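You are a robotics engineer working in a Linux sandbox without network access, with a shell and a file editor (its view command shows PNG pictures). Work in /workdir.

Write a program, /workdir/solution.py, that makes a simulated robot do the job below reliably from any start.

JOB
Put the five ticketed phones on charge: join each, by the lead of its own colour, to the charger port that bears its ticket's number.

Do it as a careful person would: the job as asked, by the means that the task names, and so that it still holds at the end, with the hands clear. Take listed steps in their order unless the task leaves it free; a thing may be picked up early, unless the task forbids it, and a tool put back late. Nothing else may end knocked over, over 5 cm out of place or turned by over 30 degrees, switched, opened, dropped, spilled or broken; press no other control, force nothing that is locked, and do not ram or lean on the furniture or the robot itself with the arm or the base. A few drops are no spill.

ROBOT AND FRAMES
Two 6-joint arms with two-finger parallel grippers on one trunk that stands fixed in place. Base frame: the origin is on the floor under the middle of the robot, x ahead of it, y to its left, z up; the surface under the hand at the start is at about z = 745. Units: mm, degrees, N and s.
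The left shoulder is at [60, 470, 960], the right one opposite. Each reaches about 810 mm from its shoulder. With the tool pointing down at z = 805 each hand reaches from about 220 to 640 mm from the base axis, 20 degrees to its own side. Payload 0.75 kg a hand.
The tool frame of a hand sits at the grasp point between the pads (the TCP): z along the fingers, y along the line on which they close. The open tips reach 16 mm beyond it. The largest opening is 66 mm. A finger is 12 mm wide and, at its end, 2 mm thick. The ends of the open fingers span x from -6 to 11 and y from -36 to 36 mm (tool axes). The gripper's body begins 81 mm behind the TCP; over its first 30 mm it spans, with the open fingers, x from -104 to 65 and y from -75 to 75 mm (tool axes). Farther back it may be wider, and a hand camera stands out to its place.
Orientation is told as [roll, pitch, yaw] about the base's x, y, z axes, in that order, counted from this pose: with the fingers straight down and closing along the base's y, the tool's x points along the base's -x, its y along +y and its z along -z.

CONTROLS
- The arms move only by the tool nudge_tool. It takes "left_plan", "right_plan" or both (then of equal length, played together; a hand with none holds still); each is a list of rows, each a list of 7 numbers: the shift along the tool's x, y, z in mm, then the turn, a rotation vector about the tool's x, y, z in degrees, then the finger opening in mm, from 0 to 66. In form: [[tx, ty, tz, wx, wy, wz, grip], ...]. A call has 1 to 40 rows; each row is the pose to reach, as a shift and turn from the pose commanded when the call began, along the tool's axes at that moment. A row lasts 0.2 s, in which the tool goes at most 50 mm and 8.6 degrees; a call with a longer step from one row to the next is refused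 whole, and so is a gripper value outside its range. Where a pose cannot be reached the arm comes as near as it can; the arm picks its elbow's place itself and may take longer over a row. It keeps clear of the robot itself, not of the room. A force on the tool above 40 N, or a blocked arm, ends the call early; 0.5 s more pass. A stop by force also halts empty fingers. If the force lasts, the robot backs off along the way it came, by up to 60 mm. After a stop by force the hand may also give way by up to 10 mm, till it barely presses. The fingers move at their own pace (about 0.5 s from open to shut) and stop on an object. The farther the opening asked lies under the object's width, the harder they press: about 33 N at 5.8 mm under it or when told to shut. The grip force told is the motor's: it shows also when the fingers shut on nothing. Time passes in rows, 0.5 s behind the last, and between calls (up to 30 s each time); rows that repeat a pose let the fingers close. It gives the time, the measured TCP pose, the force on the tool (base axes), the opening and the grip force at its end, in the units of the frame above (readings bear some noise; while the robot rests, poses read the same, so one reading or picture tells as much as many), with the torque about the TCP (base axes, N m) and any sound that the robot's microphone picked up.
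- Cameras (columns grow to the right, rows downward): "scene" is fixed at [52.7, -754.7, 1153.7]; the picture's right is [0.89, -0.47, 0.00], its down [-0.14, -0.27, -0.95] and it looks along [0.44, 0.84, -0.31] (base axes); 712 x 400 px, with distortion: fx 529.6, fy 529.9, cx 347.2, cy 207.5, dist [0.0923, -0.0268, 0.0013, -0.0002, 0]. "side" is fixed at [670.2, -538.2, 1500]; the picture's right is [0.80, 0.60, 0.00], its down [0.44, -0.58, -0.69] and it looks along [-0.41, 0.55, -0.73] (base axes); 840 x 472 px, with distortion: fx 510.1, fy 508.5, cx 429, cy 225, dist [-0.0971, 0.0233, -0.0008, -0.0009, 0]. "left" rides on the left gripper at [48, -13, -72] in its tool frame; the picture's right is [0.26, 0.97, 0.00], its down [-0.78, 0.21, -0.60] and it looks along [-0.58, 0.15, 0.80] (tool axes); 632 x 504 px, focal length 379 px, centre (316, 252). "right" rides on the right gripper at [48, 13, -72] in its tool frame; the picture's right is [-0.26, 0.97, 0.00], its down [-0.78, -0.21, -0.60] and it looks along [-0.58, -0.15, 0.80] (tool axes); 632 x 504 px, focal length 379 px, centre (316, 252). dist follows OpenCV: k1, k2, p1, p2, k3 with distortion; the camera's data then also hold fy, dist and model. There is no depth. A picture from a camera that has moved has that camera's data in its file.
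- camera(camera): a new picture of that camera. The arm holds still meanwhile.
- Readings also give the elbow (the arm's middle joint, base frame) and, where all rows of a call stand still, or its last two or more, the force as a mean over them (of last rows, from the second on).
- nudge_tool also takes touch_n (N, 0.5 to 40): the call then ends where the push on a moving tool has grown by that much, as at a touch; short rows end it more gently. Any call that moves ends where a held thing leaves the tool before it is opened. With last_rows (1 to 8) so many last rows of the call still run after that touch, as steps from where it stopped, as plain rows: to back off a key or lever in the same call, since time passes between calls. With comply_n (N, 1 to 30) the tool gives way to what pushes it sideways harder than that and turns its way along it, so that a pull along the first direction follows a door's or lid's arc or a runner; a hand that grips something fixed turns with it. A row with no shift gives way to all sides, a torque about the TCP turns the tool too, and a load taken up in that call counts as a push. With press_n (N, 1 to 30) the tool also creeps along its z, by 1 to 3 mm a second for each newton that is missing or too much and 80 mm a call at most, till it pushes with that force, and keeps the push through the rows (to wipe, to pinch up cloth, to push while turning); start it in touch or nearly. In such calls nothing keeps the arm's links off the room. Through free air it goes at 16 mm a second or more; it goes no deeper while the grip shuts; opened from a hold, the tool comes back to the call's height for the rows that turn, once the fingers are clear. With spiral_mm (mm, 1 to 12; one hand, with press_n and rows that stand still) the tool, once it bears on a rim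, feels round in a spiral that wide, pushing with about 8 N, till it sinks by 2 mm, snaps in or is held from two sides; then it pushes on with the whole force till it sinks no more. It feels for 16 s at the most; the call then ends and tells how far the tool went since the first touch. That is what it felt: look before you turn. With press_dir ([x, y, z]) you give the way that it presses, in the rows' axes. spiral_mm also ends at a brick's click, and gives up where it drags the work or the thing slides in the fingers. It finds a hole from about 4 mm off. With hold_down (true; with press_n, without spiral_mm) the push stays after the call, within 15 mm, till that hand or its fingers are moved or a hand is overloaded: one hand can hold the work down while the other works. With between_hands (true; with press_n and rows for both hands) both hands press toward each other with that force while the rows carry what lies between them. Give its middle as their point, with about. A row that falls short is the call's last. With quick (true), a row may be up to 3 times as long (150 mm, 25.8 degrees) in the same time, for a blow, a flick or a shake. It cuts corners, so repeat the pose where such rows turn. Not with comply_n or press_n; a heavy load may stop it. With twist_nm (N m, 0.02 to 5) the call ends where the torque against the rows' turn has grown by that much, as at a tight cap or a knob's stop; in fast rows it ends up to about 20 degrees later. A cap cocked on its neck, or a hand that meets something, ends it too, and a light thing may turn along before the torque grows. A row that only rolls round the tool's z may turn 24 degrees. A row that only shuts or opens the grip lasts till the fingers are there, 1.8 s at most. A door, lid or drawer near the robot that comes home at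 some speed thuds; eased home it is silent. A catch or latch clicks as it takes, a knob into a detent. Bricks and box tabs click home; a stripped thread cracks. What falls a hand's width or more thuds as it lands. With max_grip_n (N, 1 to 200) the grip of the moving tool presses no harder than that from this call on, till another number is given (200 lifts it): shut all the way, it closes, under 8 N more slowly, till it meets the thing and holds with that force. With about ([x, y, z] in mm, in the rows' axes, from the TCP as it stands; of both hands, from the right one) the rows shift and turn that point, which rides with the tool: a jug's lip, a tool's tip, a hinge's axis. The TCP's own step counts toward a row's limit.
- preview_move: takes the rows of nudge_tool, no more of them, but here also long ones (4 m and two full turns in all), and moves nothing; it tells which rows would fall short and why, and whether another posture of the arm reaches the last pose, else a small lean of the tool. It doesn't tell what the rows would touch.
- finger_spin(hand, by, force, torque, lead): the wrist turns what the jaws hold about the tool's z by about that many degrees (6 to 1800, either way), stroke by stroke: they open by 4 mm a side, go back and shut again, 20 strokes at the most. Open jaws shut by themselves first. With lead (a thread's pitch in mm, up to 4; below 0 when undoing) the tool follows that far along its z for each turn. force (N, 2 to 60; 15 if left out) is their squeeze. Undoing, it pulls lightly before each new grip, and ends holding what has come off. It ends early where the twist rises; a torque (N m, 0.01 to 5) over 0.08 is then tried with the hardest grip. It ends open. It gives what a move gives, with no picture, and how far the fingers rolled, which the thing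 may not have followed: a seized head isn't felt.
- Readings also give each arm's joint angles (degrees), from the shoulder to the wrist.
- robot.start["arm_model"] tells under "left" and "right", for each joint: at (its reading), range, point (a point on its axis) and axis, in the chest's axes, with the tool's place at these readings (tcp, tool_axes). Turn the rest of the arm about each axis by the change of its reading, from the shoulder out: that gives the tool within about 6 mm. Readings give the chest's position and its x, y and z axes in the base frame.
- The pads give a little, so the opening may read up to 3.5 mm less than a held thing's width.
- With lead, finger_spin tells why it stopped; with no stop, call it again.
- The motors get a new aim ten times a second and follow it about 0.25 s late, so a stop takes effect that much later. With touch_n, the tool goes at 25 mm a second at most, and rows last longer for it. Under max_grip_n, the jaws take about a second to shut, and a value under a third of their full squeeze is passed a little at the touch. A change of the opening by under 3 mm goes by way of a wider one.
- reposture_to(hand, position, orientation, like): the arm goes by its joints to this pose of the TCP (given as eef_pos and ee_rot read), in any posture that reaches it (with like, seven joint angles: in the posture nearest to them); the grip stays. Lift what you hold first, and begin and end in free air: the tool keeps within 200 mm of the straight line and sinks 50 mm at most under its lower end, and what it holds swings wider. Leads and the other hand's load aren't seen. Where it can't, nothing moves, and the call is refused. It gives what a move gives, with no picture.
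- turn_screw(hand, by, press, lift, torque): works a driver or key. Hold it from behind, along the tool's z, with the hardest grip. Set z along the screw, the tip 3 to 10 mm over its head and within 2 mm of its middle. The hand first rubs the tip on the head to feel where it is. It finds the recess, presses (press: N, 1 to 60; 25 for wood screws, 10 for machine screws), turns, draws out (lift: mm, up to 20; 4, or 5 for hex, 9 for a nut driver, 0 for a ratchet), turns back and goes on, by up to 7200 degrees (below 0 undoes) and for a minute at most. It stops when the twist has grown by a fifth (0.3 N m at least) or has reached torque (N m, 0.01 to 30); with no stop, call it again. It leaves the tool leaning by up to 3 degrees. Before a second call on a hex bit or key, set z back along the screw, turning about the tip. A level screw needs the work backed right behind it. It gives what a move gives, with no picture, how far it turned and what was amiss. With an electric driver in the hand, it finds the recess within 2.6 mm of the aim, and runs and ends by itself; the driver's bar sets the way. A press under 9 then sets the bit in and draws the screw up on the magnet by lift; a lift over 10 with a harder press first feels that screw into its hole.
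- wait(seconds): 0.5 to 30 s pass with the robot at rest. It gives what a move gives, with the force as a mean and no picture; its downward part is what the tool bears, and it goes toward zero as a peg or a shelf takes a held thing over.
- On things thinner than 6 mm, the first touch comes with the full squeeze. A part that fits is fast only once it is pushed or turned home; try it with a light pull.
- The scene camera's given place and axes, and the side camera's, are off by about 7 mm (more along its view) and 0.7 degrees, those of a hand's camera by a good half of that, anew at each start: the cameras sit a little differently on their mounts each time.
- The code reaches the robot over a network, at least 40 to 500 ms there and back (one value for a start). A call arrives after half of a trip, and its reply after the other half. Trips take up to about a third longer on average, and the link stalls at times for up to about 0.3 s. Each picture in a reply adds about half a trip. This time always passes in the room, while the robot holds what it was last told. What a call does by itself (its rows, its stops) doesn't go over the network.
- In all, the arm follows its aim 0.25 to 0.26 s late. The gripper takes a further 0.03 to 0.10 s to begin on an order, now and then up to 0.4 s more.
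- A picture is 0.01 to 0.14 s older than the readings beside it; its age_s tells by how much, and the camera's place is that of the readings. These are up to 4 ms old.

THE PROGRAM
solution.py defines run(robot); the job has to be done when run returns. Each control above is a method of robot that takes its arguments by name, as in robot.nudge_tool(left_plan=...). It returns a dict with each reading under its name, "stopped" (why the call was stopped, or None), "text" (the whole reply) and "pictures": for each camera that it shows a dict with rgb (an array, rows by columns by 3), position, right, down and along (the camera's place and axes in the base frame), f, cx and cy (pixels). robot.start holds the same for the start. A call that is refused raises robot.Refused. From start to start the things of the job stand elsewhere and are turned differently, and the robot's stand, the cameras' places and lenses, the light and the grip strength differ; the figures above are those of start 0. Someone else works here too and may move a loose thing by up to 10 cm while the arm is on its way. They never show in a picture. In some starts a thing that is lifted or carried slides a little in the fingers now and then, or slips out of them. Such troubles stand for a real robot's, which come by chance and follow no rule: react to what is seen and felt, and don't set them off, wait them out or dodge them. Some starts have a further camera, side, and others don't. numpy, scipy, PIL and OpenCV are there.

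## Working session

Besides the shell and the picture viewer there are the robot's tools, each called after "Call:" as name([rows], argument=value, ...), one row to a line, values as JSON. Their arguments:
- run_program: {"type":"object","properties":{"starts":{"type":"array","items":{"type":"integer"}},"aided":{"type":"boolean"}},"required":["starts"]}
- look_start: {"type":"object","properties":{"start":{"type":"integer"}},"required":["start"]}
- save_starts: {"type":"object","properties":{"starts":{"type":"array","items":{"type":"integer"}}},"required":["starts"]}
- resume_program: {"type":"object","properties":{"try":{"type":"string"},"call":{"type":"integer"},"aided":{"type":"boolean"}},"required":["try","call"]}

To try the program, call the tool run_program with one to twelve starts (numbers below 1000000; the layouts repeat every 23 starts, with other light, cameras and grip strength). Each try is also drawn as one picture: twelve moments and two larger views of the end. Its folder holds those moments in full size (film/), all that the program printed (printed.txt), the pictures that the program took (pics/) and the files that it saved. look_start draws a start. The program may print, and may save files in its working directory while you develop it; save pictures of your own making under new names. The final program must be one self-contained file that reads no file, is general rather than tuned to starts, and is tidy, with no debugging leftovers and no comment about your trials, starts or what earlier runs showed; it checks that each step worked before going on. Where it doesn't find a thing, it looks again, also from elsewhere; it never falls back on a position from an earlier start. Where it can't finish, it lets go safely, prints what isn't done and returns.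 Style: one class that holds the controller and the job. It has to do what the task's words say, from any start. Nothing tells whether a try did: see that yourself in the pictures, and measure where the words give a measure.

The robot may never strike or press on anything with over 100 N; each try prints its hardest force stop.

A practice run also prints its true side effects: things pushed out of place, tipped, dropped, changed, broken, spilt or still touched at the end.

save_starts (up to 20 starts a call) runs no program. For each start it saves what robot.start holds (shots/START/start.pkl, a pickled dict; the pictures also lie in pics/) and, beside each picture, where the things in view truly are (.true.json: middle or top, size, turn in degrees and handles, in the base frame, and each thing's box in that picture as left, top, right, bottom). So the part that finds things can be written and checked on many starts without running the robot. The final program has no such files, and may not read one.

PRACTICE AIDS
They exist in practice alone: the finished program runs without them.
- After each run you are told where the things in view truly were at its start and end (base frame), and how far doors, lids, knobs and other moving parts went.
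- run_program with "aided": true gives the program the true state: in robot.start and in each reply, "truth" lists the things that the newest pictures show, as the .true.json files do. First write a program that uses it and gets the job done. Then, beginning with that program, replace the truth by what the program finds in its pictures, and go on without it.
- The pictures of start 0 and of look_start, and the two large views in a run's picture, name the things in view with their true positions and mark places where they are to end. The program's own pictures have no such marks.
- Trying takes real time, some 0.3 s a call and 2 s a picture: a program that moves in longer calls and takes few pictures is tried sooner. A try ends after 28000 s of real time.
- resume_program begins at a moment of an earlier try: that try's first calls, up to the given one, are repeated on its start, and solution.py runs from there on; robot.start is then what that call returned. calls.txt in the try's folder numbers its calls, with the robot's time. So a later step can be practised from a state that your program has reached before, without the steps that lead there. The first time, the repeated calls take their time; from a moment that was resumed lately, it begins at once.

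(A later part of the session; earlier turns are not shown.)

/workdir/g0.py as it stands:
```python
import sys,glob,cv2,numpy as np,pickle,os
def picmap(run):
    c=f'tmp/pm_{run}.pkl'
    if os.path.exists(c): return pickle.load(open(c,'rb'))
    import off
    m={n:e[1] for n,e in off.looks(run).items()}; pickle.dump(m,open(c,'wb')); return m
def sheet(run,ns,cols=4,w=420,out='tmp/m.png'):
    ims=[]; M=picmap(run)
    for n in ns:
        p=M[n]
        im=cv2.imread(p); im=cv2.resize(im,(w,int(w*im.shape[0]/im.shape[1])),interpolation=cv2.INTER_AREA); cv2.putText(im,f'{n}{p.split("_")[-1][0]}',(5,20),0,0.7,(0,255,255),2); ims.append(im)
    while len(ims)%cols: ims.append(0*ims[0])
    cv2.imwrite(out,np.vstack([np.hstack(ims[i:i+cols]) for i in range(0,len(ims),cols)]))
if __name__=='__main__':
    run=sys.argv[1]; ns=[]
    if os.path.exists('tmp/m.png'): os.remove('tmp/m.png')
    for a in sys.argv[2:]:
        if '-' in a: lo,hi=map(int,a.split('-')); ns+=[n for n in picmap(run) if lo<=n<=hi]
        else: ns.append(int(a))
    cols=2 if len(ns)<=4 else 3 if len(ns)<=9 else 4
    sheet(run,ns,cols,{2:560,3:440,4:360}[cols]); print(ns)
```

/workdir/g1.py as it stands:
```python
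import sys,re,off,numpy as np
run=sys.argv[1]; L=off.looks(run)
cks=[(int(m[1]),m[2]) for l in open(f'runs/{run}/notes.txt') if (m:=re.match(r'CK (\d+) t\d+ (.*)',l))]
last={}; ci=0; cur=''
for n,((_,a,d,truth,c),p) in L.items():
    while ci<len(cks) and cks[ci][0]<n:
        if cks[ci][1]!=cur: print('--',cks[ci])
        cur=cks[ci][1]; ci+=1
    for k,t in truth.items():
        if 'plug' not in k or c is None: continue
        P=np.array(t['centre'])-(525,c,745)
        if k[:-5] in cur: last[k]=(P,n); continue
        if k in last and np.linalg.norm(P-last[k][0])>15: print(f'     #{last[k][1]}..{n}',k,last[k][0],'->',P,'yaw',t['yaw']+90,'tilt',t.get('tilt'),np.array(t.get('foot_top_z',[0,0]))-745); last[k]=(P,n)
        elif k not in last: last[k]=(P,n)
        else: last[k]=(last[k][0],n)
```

View /workdir/tmp/m.png

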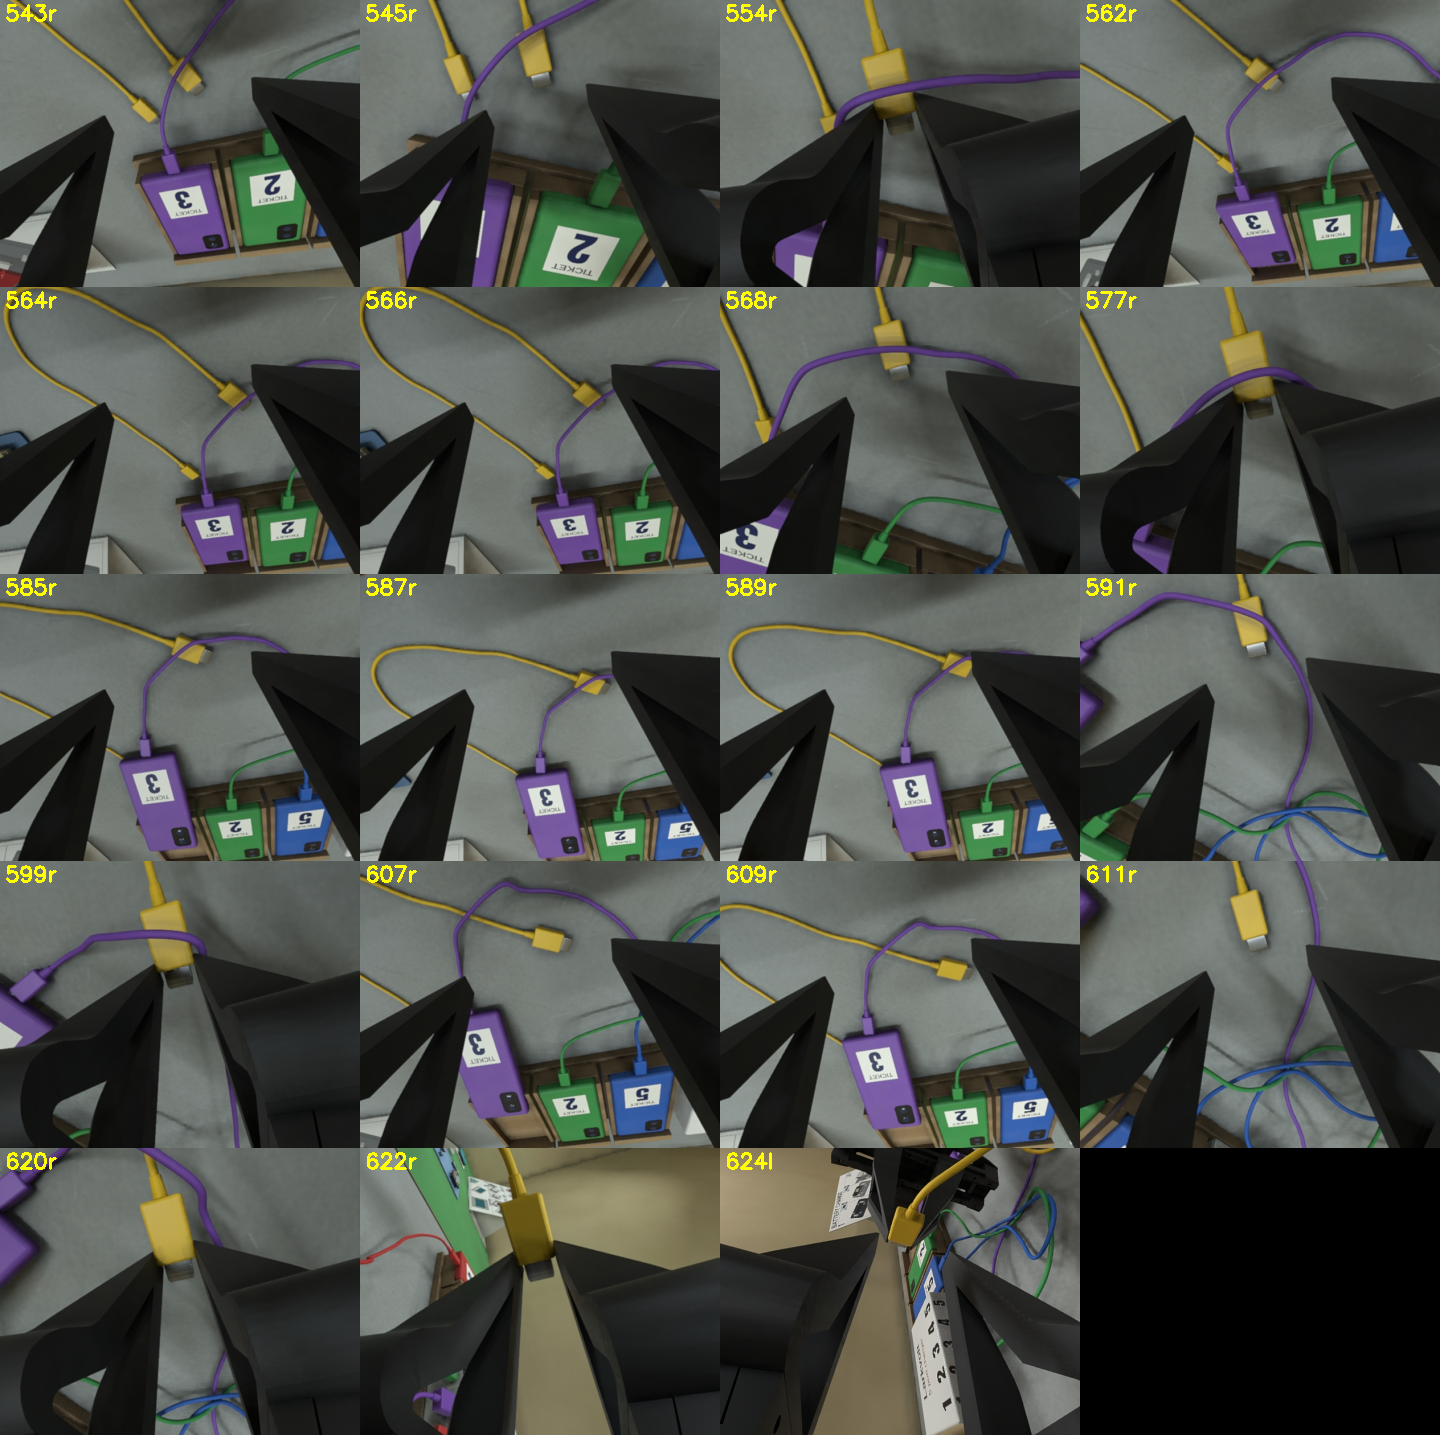

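```bash
cd /workdir && grep -nE "seat |INSPECT|heard" runs/020_start3/notes.txt | cut -c1-200; python g0.py 020_start3 365-480
```

```text
140:    heard 88 ['heard: snap']
223:    heard 141 ['heard: snap']
286:    heard 183 ['heard: snap']
347:    heard 223 ['heard: snap']
406:    heard 261 ['heard: snap']
571:    heard 362 ['heard: snap']
744:    heard 470 ['heard: snap']
1250:    heard 765 ['heard: pop']
1260:CK 770 t1435 INSPECT
1263:   seat small purple (np.float64(1.0), np.float64(0.3700162286667962)) TRUE [  -0.3 -309.2   40. ] yaw -1.0 tilt 91 z[35. 44.]
1266:   seat small green (np.float64(1.0), None) TRUE [ -97.8 -240.     4. ] yaw -20.0 tilt 90 z[0. 8.]
1269:   seat small green (np.float64(1.0), None) TRUE [ -97.8 -240.     4. ] yaw -20.0 tilt 90 z[0. 8.]
1272:   seat small green (np.float64(1.0), None) TRUE [ -97.8 -240.     4. ] yaw -20.0 tilt 90 z[0. 8.]
1275:   seat small blue (np.float64(-1.0), None) TRUE [ -61.7 -127.4   39. ] yaw 176.0 tilt 93 z[34. 44.]
1278:   seat small blue (np.float64(-1.0), None) TRUE [ -61.7 -127.4   39. ] yaw 176.0 tilt 93 z[34. 44.]
1281:   seat small blue (np.float64(-0.8333333333333333), None) TRUE [ -61.7 -127.4   39. ] yaw 176.0 tilt 93 z[34. 44.]
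1285:   seat large blue (np.float64(1.0), np.float64(0.028548785927710738)) TRUE [ -0.6 -61.9  40. ] yaw 1.0 tilt 91 z[35. 45.]
1288:   seat large red (np.float64(1.0), np.float64(0.9796924011635118)) TRUE [ -0.6 -30.3  39. ] yaw -2.0 tilt 93 z[34. 45.]
1291:   seat large purple (np.float64(1.0), np.float64(0.4012533000949036)) TRUE [-17.4  -1.6  40. ] yaw 184.0 tilt 89 z[35. 45.]
1294:   seat small red (np.float64(1.0), np.float64(2.193915989277721)) TRUE [ -2.3 220.2  40. ] yaw 1.0 tilt 91 z[35. 44.]
1297:   seat small red (np.float64(1.0), np.float64(2.221472536240483)) TRUE [ -2.3 220.2  40. ] yaw 1.0 tilt 91 z[35. 44.]
1300:   seat small red (np.float64(1.0), np.float64(1.833795264697289)) TRUE [ -2.3 220.2  40. ] yaw 1.0 tilt 91 z[35. 44.]
1301:INSPECTED ['large green', 'small blue', 'large yellow', 'small yellow']
1458:    heard 905 ['heard: snap']
1546:    heard 960 ['heard: snap']
1656:    heard 1028 ['heard: snap']
1662:CK 1031 t1838 INSPECT
1666:   seat small purple (np.float64(1.0), np.float64(0.44219019976361096)) TRUE [  -0.3 -309.2   40. ] yaw -1.0 tilt 91 z[35. 44.]
1669:   seat small green (np.float64(1.0), None) TRUE [ -98.8 -243.2    4. ] yaw -45.0 tilt 90 z[0. 8.]
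1672:   seat small green (np.float64(1.0), None) TRUE [ -98.8 -243.2    4. ] yaw -45.0 tilt 90 z[0. 8.]
1675:   seat small green (np.float64(1.0), None) TRUE [ -98.8 -243.2    4. ] yaw -45.0 tilt 90 z[0. 8.]
1678:   seat small blue (np.float64(1.0), np.float64(0.2273576155592314)) TRUE [ -17.8 -129.    40. ] yaw 180.0 tilt 91 z[35. 44.]
1682:   seat large blue (np.float64(1.0), np.float64(0.21052802822638478)) TRUE [ -0.6 -62.   40. ] yaw 0.0 tilt 92 z[35. 45.]
1685:   seat large red (np.float64(1.0), np.float64(0.9461588905867112)) TRUE [ -0.6 -30.3  39. ] yaw -2.0 tilt 93 z[34. 45.]
1688:   seat large purple (np.float64(1.0), np.float64(0.23194858264929852)) TRUE [-17.4  -1.7  40. ] yaw 185.0 tilt 89 z[35. 45.]
1691:   seat large green (np.float64(1.0), np.float64(-0.5249221137298653)) TRUE [-17.4  30.9  40. ] yaw 181.0 tilt 88 z[35. 46.]
1694:   seat large yellow (np.float64(1.0), np.float64(-0.15514513367926042)) TRUE [-0.6 62.1 40. ] yaw 1.0 tilt 91 z[35. 45.]
1697:   seat small yellow (np.float64(1.0), np.float64(0.6149313440802859)) TRUE [-18.7 129.8  40. ] yaw 181.0 tilt 90 z[36. 44.]
1700:   seat small red (np.float64(1.0), np.float64(2.117122797466357)) TRUE [ -2.3 220.2  40. ] yaw 1.0 tilt 91 z[36. 44.]
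1701:INSPECTED []
[367, 369, 371, 374, 376, 387, 390, 392, 404, 407, 409, 419, 422, 424, 445, 447, 476, 478, 480]
```

View /workdir/tmp/m.png

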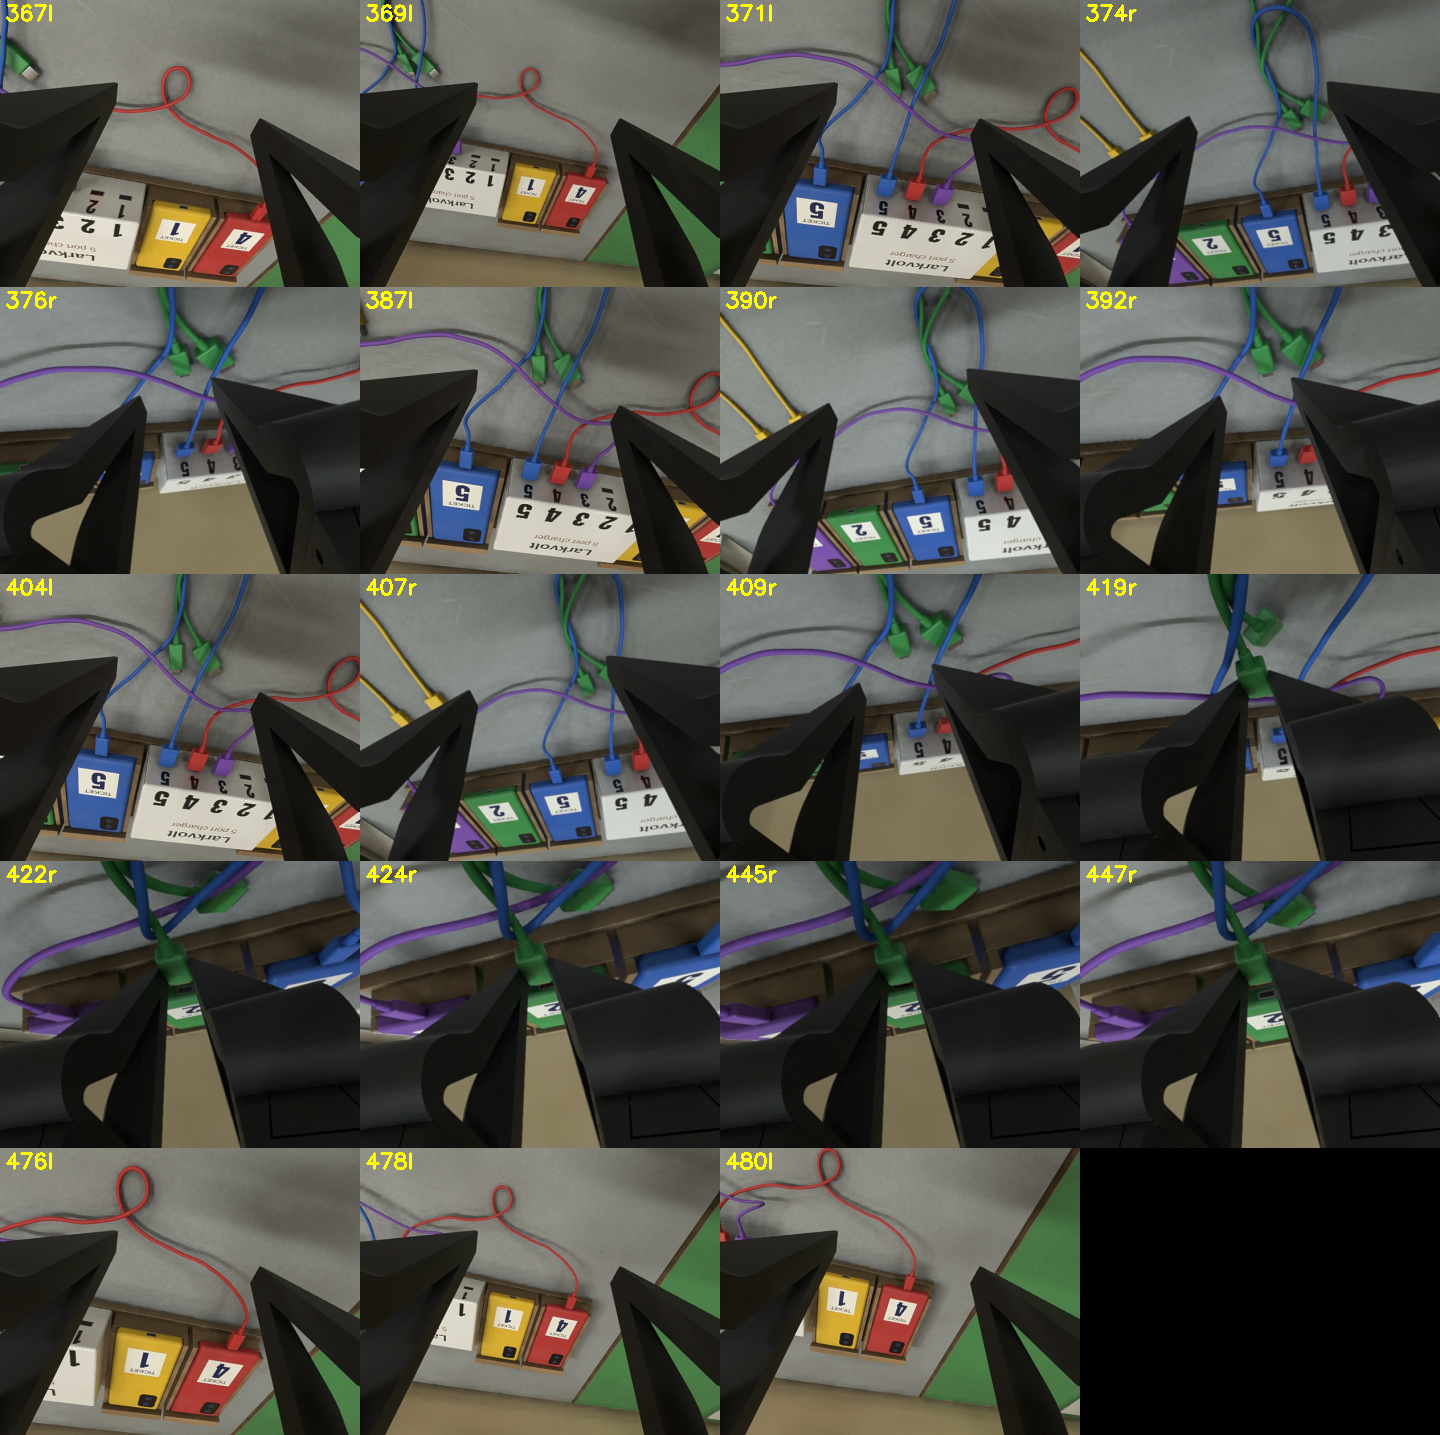

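```bash
cd /workdir && python g0.py 020_start3 482 484 503 535 557 578 586 598 600 602 604 606 653 655 705 707 731 749 774 776 
```

```text
Traceback (most recent call last):
  File "/workdir/g0.py", line 21, in <module>
    sheet(run,ns,cols,{2:560,3:440,4:360}[cols]); print(ns)
    ~~~~~^^^^^^^^^^^^^^^^^^^^^^^^^^^^^^^^^^^^^^^
  File "/workdir/g0.py", line 10, in sheet
    p=M[n]
      ~^^^
KeyError: 484
```

View /workdir/tmp/m.png

```text
The path /workdir/tmp/m.png does not exist. Please provide a valid path.
```

```bash
cd /workdir && python - <<'E'
import g0
M=g0.picmap('020_start3'); ns=[n for n in M if 481<=n<=780]; print(ns)
g0.sheet('020_start3',ns[::max(1,len(ns)//20)][:20],4,360)
E
```

```text
[482, 485, 487, 489, 491, 503, 505, 507, 509, 521, 523, 525, 528, 530, 532, 535, 537, 539, 542, 557, 559, 561, 564, 573, 578, 580, 582, 584, 591, 599, 601, 604, 606, 608, 610, 613, 616, 618, 620, 623, 625, 628, 630, 633, 635, 638, 640, 642, 653, 655, 657, 659, 661, 663, 665, 668, 671, 674, 677, 680, 683, 686, 688, 690, 693, 695, 705, 707, 710, 713, 715, 717, 725, 731, 733, 736, 739, 749, 751, 754, 757, 766, 772, 774, 776, 778, 780]
```

View /workdir/tmp/m.png

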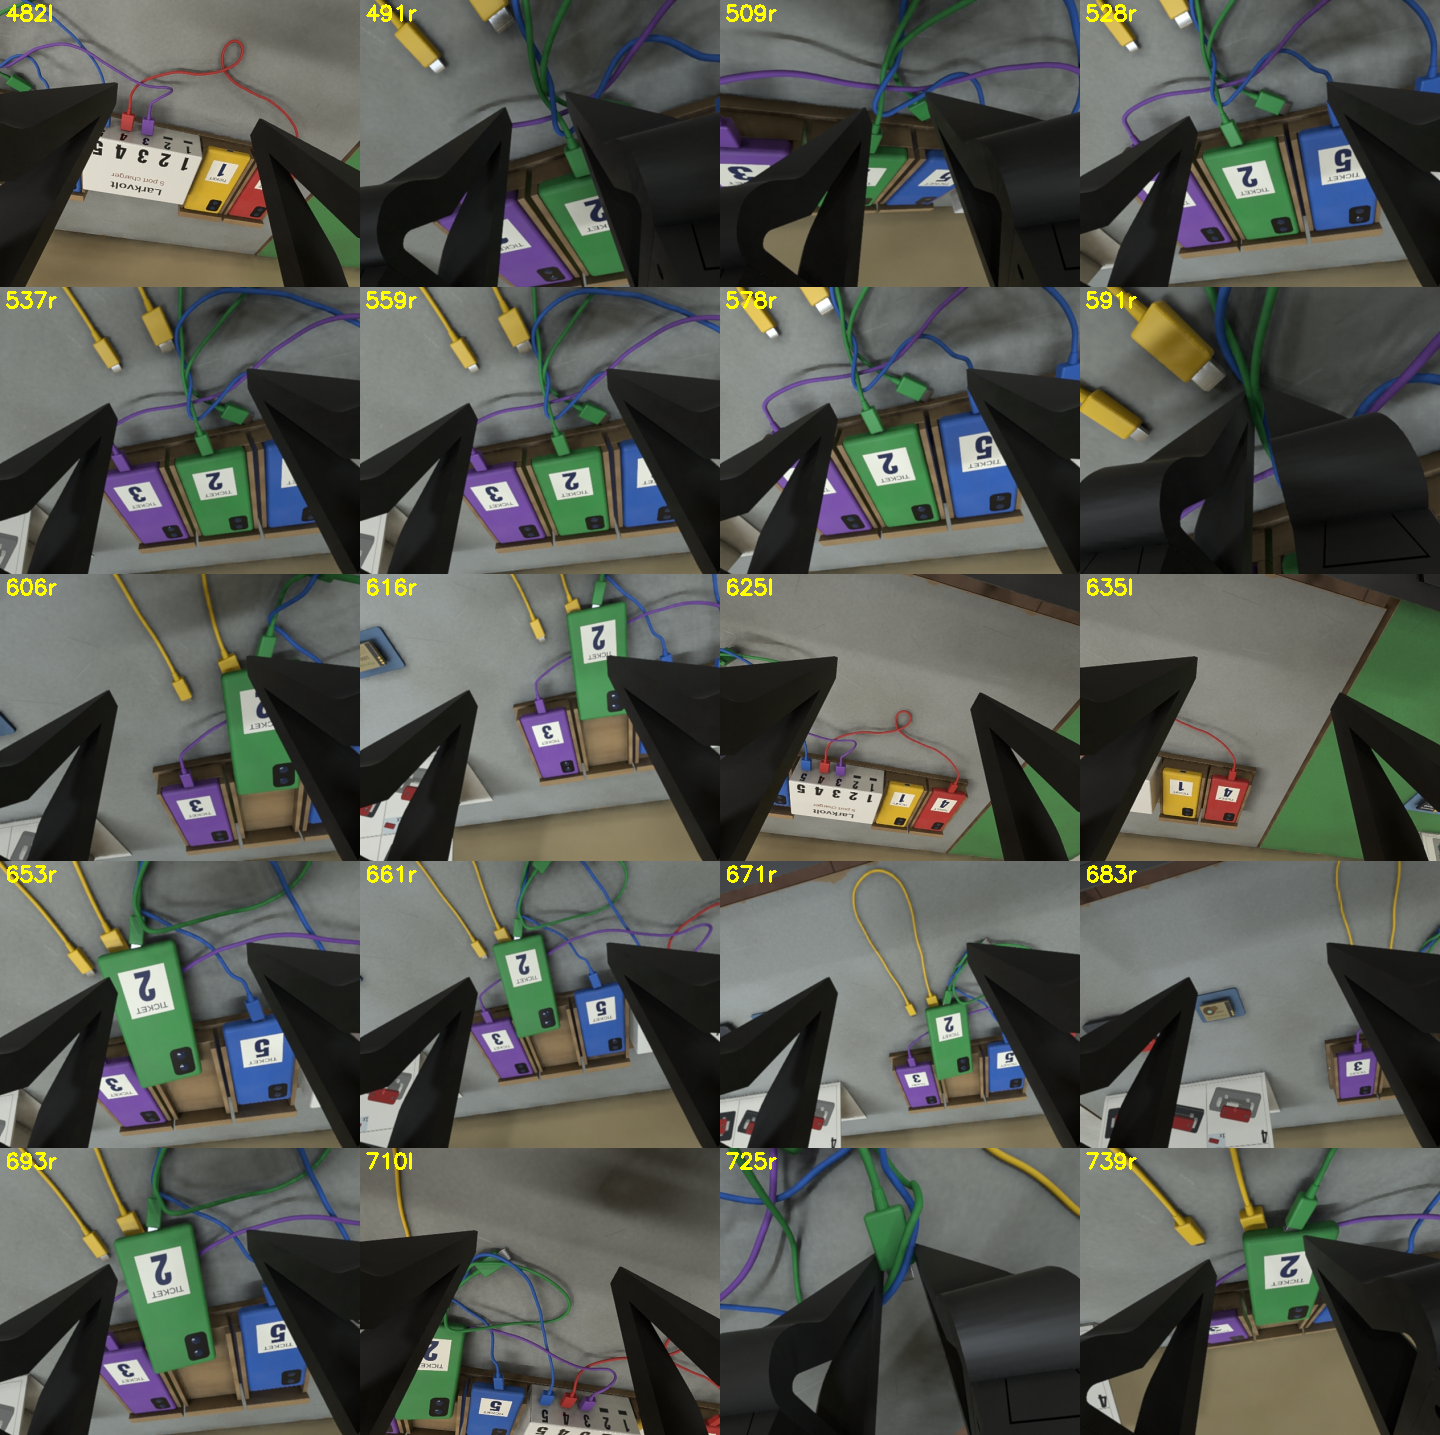

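```bash
cd /workdir && python s1.py 020 0 1 4 10 15 16 18 20 21 22
```

```text
== runs/020_start0
CROSS ['blue/green 26:36', 'yellow/purple 33:118']
37 t73 small blue [-122,218,4][0,1,34] <l passed 0.0> P SNAP
95 t193 large blue [-153,246,3][0,-1,83] <l passed 0.0> P SNAP
150 t295 large red [-97,17,5][0,-1,10] <r direct 2.1> SNAP
195 t372 small red [-88,-34,4][0,1,19] <r laid 1.1> nomeet
218 t423 small red [-130,95,4][0,0,73] <l direct 0.1> SNAP
254 t486 large purple [-111,-98,4][0,0,20] <r direct 0.4> SNAP
299 t556 small purple [-90,-160,3][-1,0,8] <r direct 0.3> SNAP
336 t612 small green [-42,72,3][0,2,7] <l passed 0.6> !something else came up with it')
358 t658 small green [-78,45,6][0,35,4] <l passed 3.4> !the fingers did not close on it alone')
379 t713 small green [-78,45,8][0,24,2] <l passed 4.3> !something else came up with it') POP
404 t776 INSPECT ['large green', 'small green', 'large yellow', 'small yellow', 'small red']
421 t807 small red [-90,169,4][0,1,13] <l direct 0.1> SNAP
462 t868 small green [-168,81,3][-1,4,57] <r direct 0.8> POP SNAP
508 t949 INSPECT ['large green', 'large yellow', 'small yellow', 'small red']
527 t982 small red [-15,156,4][-1,10,119] !no hand reaches it')
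536 t1002 small red [-16,156,6][0,-2,125] !no hand reaches it')
541 t1013 small red [-15,157,4][0,2,121] !no hand reaches it')
546 t1025 small red [-15,156,3][0,6,121] !no hand reaches it')
551 t1036 small red [-15,156,4][0,0,124] !no hand reaches it')
556 t1047 small red [-15,156,4][0,-1,122] !no hand reaches it')
561 t1059 small red [-15,155,4][0,-1,125] !no hand reaches it')
566 t1070 large green [-144,-186,11][90,-7,-175] <r laid 2.0> nomeet
612 t1174 large green [-255,-59,8][90,0,-122] <l passed 0.8> P P SNAP
683 t1304 large yellow [-56,-248,4][0,0,-28] <r passed 0.0> P SNAP
742 t1409 small yellow [-86,-290,4][0,4,-53] <r passed 5.5> P SNAP
800 t1512 small red [-31,158,4][0,1,37] <l laid 3.7 CABLE> !the fingers closed on another lead')
818 t1547 small red [-32,157,4][-1,3,36] <l passed 3.4> SNAP
858 t1608 INSPECT []
== runs/020_start1
CROSS ['red/purple 0:451']
37 t66 large purple [-56,-125,4][0,1,-32] <l direct 0.1> SNAP
76 t141 small purple [-81,-173,4][0,1,-26] <r direct 0.1> SNAP
116 t199 large red [-80,-18,5][0,1,59] <l direct 4.8> SNAP
161 t262 small red [-54,-59,3][-1,1,48] <l laid 0.0> nomeet
184 t311 small red [-243,-132,4][0,2,99] <r passed 0.0> P SNAP
231 t392 small green [-61,41,6][0,-5,-7] <l laid 1.3> nomeet
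252 t435 small green [-158,-157,3][1,0,-60] <r direct 0.3> SNAP
296 t497 large green [-54,99,7][0,-8,42] <l direct 0.1> SNAP
341 t560 small blue [-88,209,4][0,0,22] <l passed 0.0> P SNAP
395 t644 large blue [-146,132,3][0,0,65] <l direct 0.1> SNAP
442 t712 large yellow [-95,-294,5][-1,2,17] <r passed 0.0> P SNAP
492 t795 small yellow [-113,-280,4][0,-2,-71] <r passed 0.0> P SNAP
547 t885 INSPECT []
== runs/020_start4
CROSS ['blue/green 28:14', 'red/purple 149:55']
37 t75 large red [-126,8,4][0,-2,26] <r direct 0.1> SNAP
79 t161 small red [-108,-47,4][0,0,41] <r passed 0.6> P SNAP
134 t261 small green [-49,99,4][1,1,-17] <l passed 0.6> P SNAP
184 t353 large green [-45,171,4][0,5,44] <l direct 6.4> SNAP
228 t424 large yellow [-73,-288,5][0,2,11] <r passed 0.0> P SNAP
284 t525 small yellow [-118,-249,3][0,-2,-68] <r passed 0.0> P SNAP
345 t637 large purple [-113,-122,4][0,2,-90] <l direct 2.7> SNAP
392 t720 small purple [-146,-128,3][0,0,-94] <r direct 0.3> SNAP
430 t787 small blue [-13,28,5][0,-3,22] <r laid 10.9 CABLE> !the fingers did not close on it alone')
482 t930 small blue [-11,20,8][-1,0,16] <r laid 8.7 CABLE>
541 t1109 small blue [-131,17,3][0,1,5] <r direct 0.5> SNAP
585 t1174 large blue [-109,231,3][0,-2,74] <l passed 0.0> P SNAP
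640 t1274 INSPECT []
== runs/020_start10
CROSS []
38 t72 small blue [-77,218,4][0,1,-23] <l direct 1.2> SNAP
81 t164 large blue [-72,245,4][0,-3,72] <l direct 0.1> SNAP
119 t222 large red [-132,42,3][-2,0,36] <l direct 0.1> SNAP
158 t277 small red [-102,1,4][0,1,50] <l direct 0.6> SNAP
196 t332 small purple [-74,-203,3][-1,2,18] <r direct 0.1> f SNAP
258 t416 large purple [-93,-152,4][0,1,26] <l direct 0.1> SNAP
302 t483 small green [-71,98,3][1,-1,-24] <l passed 0.0> !something else came up with it')
320 t518 small green [-54,51,3][1,4,-37] <l passed 0.4> P SNAP
378 t615 large green [-48,131,3][0,2,69] <l direct 0.1> SNAP
418 t676 large yellow [-52,-304,4][0,3,13] <r laid 1.5> nomeet
439 t726 large yellow [-177,-10,6][0,-3,61] <l direct 0.1> SNAP
478 t787 small yellow [-73,-305,4][0,-2,-67] <r passed 0.0> P !it is not held as it should be')
511 t861 small yellow [-206,-186,3][0,-2,-114] <l direct 0.7> SNAP
552 t923 INSPECT ['small yellow']
578 t964 small yellow !it was not found')
665 t1198 small yellow [-9,130,37][2,28,1] <l laid 0.3> f
711 t1260 INSPECT []
== runs/020_start15
CROSS ['yellow/purple 158:324', 'red/purple 3:0', 'red/yellow 3:1']
37 t68 large red [-107,-23,4][0,1,29] <l direct 0.1> SNAP
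76 t143 small red [-84,-71,4][0,2,24] <l direct 0.6> SNAP
111 t192 small green [-99,57,4][1,1,-9] <l passed 0.0> P SNAP
164 t275 large green [-99,115,3][-1,-2,60] <l direct 0.1> SNAP
201 t329 large yellow [-56,-269,5][1,0,-31] <r passed 0.0> P SNAP
257 t422 small yellow [-98,-286,4][1,-2,-70] <l direct 0.1> SNAP
296 t486 small purple [-127,-152,5][0,-4,-95] <l passed 0.6> P SNAP
349 t579 large purple [-84,-146,8][90,0,-67] <l passed 1.9> P P SNAP
416 t692 small blue [-77,190,3][0,1,1] <l direct 0.1> SNAP
461 t750 large blue [-84,240,4][0,-1,76] <l direct 0.1> SNAP
502 t806 INSPECT []
== runs/020_start16
CROSS ['yellow/purple 82:74']
37 t72 small green [-41,127,4][0,-1,22] <l passed 0.0> !the fingers came down on something')
50 t128 small green [-41,127,4][0,0,22] <l passed 0.2> !the fingers came down on something')
65 t158 small green [-42,127,7][0,-8,22] <l passed 0.4> P SNAP
115 t246 large green [-74,151,4][1,-2,72] <l direct 0.1> SNAP
164 t321 large yellow [-73,-271,4][0,1,-27] <r passed 0.0> P SNAP
215 t413 small yellow [-116,-282,3][1,-2,-75] <r passed 0.0> P SNAP
266 t507 large red [-81,-23,5][1,2,-11] <l direct 0.1> SNAP
309 t568 small red [-92,-74,4][0,2,-12] <l direct 1.4> !something else came up with it')
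333 t624 small red [-161,-157,3][1,0,-40] <l direct 0.3> SNAP
373 t690 small purple [-95,180,6][90,11,-140] <l laid 5.2> !the fingers came down on something')
432 t846 small purple [-105,181,4][1,11,-137] <l passed 3.4> P !the right hand cannot reach that far')
464 t914 small purple [-117,-40,4][0,-3,8] <r direct 2.3> !the fingers did not close on it alone')
482 t950 small purple [-122,-7,4][0,4,17] <r direct 0.5> SNAP
520 t1011 large purple [-191,51,4][0,32,156] <l laid 1.6> nomeet
552 t1074 large purple [-205,-54,6][0,-5,96] <r passed 0.4> P SNAP
603 t1166 small blue [-45,258,4][1,1,-7] <l passed 0.0> P SNAP
657 t1256 large blue [-109,189,4][-1,-1,68] <l passed 0.0> P !the left hand was stopped: stopped in row 9 
682 t1303 large blue [-88,157,5][0,-3,59] <l passed 0.2> P SNAP
739 t1399 INSPECT []
== runs/020_start18
CROSS []
37 t74 large red [-64,28,4][1,1,-25] <l direct 0.3> SNAP
75 t150 small red [-85,-17,4][1,-5,-1] <l direct 1.9> SNAP
113 t212 small green [-60,94,4][1,2,-13] <l passed 0.0> P SNAP
167 t303 large green [-40,143,4][0,0,61] <l direct 0.1> SNAP
205 t364 large yellow [-46,-286,4][0,0,2] <r passed 0.0> P SNAP
259 t459 small yellow [-72,-300,3][1,0,-68] <r passed 0.0> nomeet
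276 t498 small yellow [-159,-54,6][-1,-3,-25] <l direct 1.2> SNAP
312 t558 large purple [-60,-88,4][0,0,25] <l direct 0.1> SNAP
352 t617 small purple [-39,-136,4][0,2,24] <r direct 0.1> SNAP
391 t679 small blue [-49,232,4][0,-2,7] <l laid 0.1> nomeet
413 t730 small blue [-187,-132,3][1,-1,-74] <l passed 0.6> P SNAP
465 t830 large blue [-113,186,3][-1,2,64] <l direct 0.1> SNAP
514 t905 INSPECT []
== runs/020_start20
CROSS ['yellow/green 8:0', 'red/green 160:182', 'red/yellow 0:4']
37 t83 large red [-64,-2,4][0,1,-16] <r direct 0.1> SNAP
87 t192 small red [-72,-53,4][0,2,1] <l direct 0.1> SNAP
127 t270 small green [-42,40,3][1,0,-23] <l laid 0.1> nomeet
148 t324 small green [-152,-48,3][0,-2,-90] <r direct 0.9> SNAP
187 t402 large green [-10,68,4][0,0,-24] <l direct 0.1> !the left hand was stopped: stopped in row 8 
205 t446 large green [-12,126,4][0,5,14] <l direct 0.1> SNAP
249 t524 large yellow [-105,-270,5][0,-1,-2] <r passed 0.0> P SNAP
305 t639 small yellow [-138,-269,3][1,-2,-76] <r passed 0.0> P SNAP
358 t750 large purple [-30,-126,4][0,-2,-15] <r passed 0.9> P SNAP
414 t865 small purple [-43,-178,3][-1,0,-22] <r direct 1.2> SNAP
457 t942 small blue [-126,199,3][0,1,33] <l passed 0.0> P SNAP
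513 t1054 large blue [-158,243,3][0,-1,74] <l passed 0.0> P SNAP
567 t1164 INSPECT []
== runs/020_start21
CROSS []
37 t73 small blue [-112,186,2][2,-2,-31] <l passed 2.9> P SNAP
95 t194 large blue [-102,220,4][0,0,67] <l direct 0.8> SNAP
140 t265 large red [-100,21,4][1,-3,-25] <l direct 0.1> SNAP
182 t326 small red [-121,-27,4][0,1,-10] <l direct 0.3> SNAP
219 t382 small purple [-111,-203,4][0,2,-32] <r direct 0.1> SNAP
254 t438 large purple [-77,-152,4][-1,4,17] <r passed 0.0> P !it is not held as it should be')
289 t514 large purple [-90,-76,17][92,-24,-29] <r passed 1.9> P !the left hand cannot reach that far')
320 t598 large purple [-113,-158,6][1,0,-76] <l direct 1.0> P !it is not held as it should be')
348 t667 large purple [-114,-87,12][90,-10,163] <r passed 0.9> P SNAP
405 t772 small green [-30,124,4][0,1,3] <l passed 0.6> P SNAP
455 t859 large green [-52,149,4][0,-2,67] <l direct 0.1> SNAP
501 t928 large yellow [-42,-322,4][0,0,-4] <r laid 0.1> nomeet
523 t981 large yellow [-145,19,4][-1,0,64] <l direct 0.1> SNAP
566 t1048 small yellow [-83,-291,4][0,-2,-73] <r passed 0.0> P SNAP
620 t1145 INSPECT []
== runs/020_start22
CROSS ['blue/green 240:1']
37 t81 large red [-81,-23,5][1,3,-11] <l direct 0.1> SNAP
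73 t168 small red [-91,-74,4][0,1,-11] <l direct 0.1> SNAP
113 t249 small purple [-54,-194,3][0,0,20] <r direct 0.3> SNAP
155 t322 large purple [-70,-145,3][0,-3,21] <r passed 0.6> P !it is not held as it should be')
187 t403 large purple [-102,-101,4][0,12,-22] <l direct 0.6> SNAP
230 t482 small blue [-43,259,2][1,0,-20] <l passed 0.3> !something else came up with it')
248 t519 small blue [-62,264,2][2,0,-19] <l passed 0.1> P SNAP
310 t635 large blue [-97,215,4][0,-1,68] <l passed 0.0> P SNAP
369 t755 small green [-71,103,8][0,-18,-12] <l passed 0.0> !something else came up with it')
390 t805 small green [-102,40,3][1,4,-39] <l passed 0.4> P SNAP
443 t910 large green [-64,158,4][0,-6,44] <l direct 2.8> SNAP
485 t984 large yellow [-122,-267,5][-1,3,13] <r passed 0.0> P SNAP
548 t1104 small yellow [-124,-296,3][1,-2,-74] <r passed 0.0> P SNAP
602 t1213 INSPECT []
```

```bash
cd /workdir && python g1.py 020_start3 | head -40; ls runs/020_start3/film | head -20; python g0.py 020_start3 25-150
```

```text
-- (37, 'ADVANCE small blue')
     #41..50 large green plug [-108.  132.    5.] -> [-127.  117.   13.] yaw -46.0 tilt 78 [ 5. 22.]
     #50..52 large blue plug [-86. 235.   4.] -> [-138.  169.    4.] yaw 56.0 tilt 90 [0. 9.]
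     #50..52 large green plug [-127.  117.   13.] -> [-148.   -7.    7.] yaw 43.0 tilt 75 [-2. 15.]
     #50..52 small green plug [-136.   88.    4.] -> [-145.  -27.    6.] yaw 24.0 tilt 76 [-2. 14.]
     #65..69 large blue plug [-138.  169.    4.] -> [-157.  137.    4.] yaw 63.0 tilt 90 [0. 9.]
     #65..69 small green plug [-145.  -27.    6.] -> [-139.  -41.    8.] yaw 35.0 tilt 90 [ 3. 12.]
-- (91, 'ADVANCE large blue')
     #71..94 small blue plug [ -30. -131.   38.] -> [ -10. -129.   40.] yaw 178.0 tilt 91 [36. 44.]
     #71..94 small green plug [-139.  -41.    8.] -> [-116.  -65.    4.] yaw 18.0 tilt 90 [0. 8.]
-- (144, 'ADVANCE large red')
     #121..146 large blue plug [-30. -61.  39.] -> [ -9. -62.  40.] yaw 1.0 tilt 90 [35. 45.]
     #148..157 large green plug [-148.   -7.    7.] -> [-147.  -25.   17.] yaw 75.0 tilt 96 [ 7. 27.]
     #157..160 large green plug [-147.  -25.   17.] -> [-169.  -23.    9.] yaw 100.0 tilt 91 [ 3. 14.]
-- (186, 'ADVANCE small red')
     #162..188 large red plug [-32. -29.  39.] -> [ -9. -31.  40.] yaw 2.0 tilt 90 [35. 45.]
     #162..188 large green plug [-169.  -23.    9.] -> [-137.  -29.    9.] yaw 70.0 tilt 93 [ 3. 15.]
     #190..201 large green plug [-137.  -29.    9.] -> [-139.  -50.   46.] yaw 58.0 tilt 130 [30. 62.]
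     #201..204 large green plug [-139.  -50.   46.] -> [-117.  -51.    5.] yaw 48.0 tilt 90 [0. 9.]
-- (226, 'ADVANCE small purple')
     #206..229 small red plug [-29. 219.  38.] -> [-11. 221.  40.] yaw 0.0 tilt 92 [35. 44.]
-- (264, 'ADVANCE large purple')
     #244..266 small purple plug [ -26. -311.   39.] -> [  -8. -310.   40.] yaw 0.0 tilt 92 [35. 44.]
-- (365, 'ADVANCE small green')
     #344..367 large purple plug [-31.   0.  40.] -> [-9.  0. 40.] yaw 182.0 tilt 89 [35. 45.]
     #409..419 large green plug [-117.  -51.    5.] -> [-126.  -76.   13.] yaw 38.0 tilt 56 [-4. 29.]
     #419..422 large green plug [-126.  -76.   13.] -> [ -42. -187.    9.] yaw 42.0 tilt 68 [-3. 21.]
     #424..445 large green plug [ -42. -187.    9.] -> [ -16. -185.    7.] yaw 43.0 tilt 73 [-3. 16.]
     #445..447 large green plug [ -16. -185.    7.] -> [ -27. -196.    8.] yaw 31.0 tilt 71 [-3. 18.]
-- (473, 'ADVANCE large green')
     #447..476 small green plug [ -32. -220.   38.] -> [  -9. -220.   39.] yaw 0.0 tilt 94 [34. 44.]
     #591..599 small blue plug [ -10. -129.   40.] -> [ -33. -133.   39.] yaw 192.0 tilt 92 [35. 44.]
     #591..599 small green plug [  -9. -220.   39.] -> [-131. -209.   15.] yaw -20.0 tilt 96 [ 9. 21.]
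     #642..653 small green plug [-131. -209.   15.] -> [-123. -224.   12.] yaw -23.0 tilt 102 [ 4. 19.]
-- (729, 'ADVANCE large yellow')
     #725..731 small blue plug [ -33. -133.   39.] -> [ -53. -128.   39.] yaw 175.0 tilt 93 [34. 44.]
     #725..731 large green plug [-173. -182.   48.] -> [-232.  -75.    9.] yaw 270.0 tilt 86 [ 3. 15.]
     #757..766 small green plug [-123. -224.   12.] -> [-130. -221.   44.] yaw 0.0 tilt 144 [27. 60.]
-- (770, 'INSPECT')
     #766..772 large yellow plug [-125. -256.   46.] -> [-120.  -10.    5.] yaw 59.0 tilt 87 [ 0. 10.]
00_0s.png
01_51s.png
02_133s.png
03_187s.png
04_290s.png
05_443s.png
06_687s.png
07_895s.png
08_1114s.png
09_1307s.png
10_1609s.png
11_1881s.png
[26, 28, 30, 33, 35, 37, 39, 41, 50, 52, 54, 65, 69, 71, 94, 96, 98, 100, 102, 104, 106, 116, 119, 121, 146, 148]
```

View /workdir/tmp/m.png

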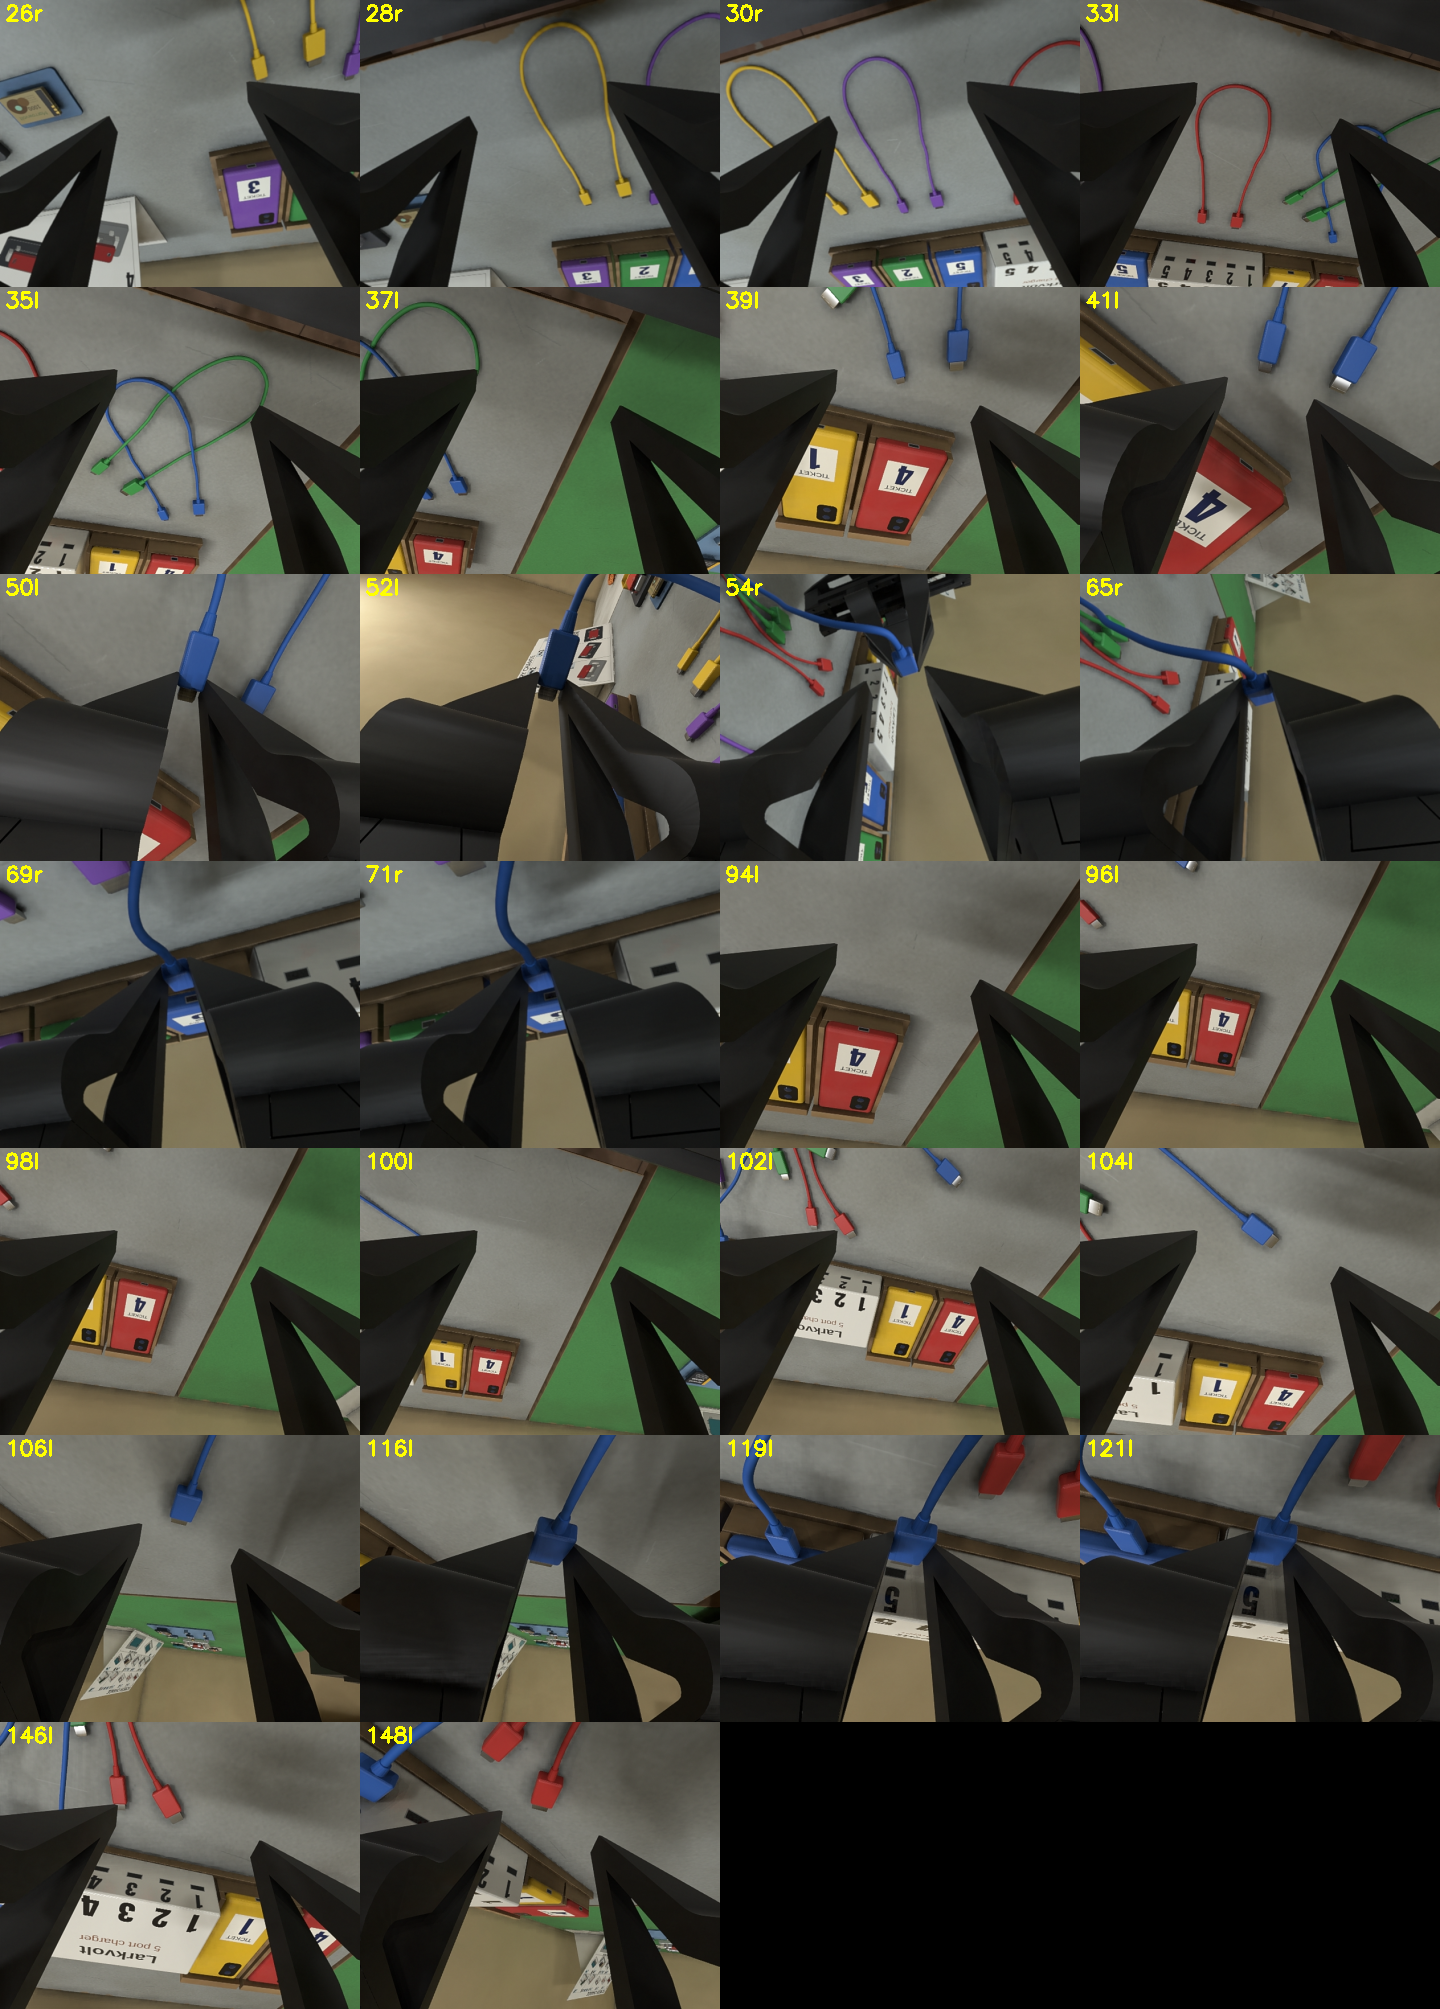

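```bash
cd /workdir && python g0.py 020_start0 336-404 462-490; grep -n "heard" runs/020_start0/notes.txt
```

```text
[339, 341, 352, 360, 363, 366, 368, 381, 384, 387, 389, 398, 465, 468, 471, 483, 486, 488]
142:    heard 92 ['heard: snap']
226:    heard 147 ['heard: snap']
292:    heard 192 ['heard: snap']
387:    heard 251 ['heard: snap']
457:    heard 296 ['heard: snap']
517:    heard 333 ['heard: snap']
640:    heard 400 ['heard: pop']
729:    heard 459 ['heard: snap']
772:    heard 484 ['heard: pop']
798:    heard 505 ['heard: snap']
1112:    heard 680 ['heard: snap']
1201:    heard 739 ['heard: snap']
1292:    heard 797 ['heard: snap']
1387:    heard 855 ['heard: snap']
```

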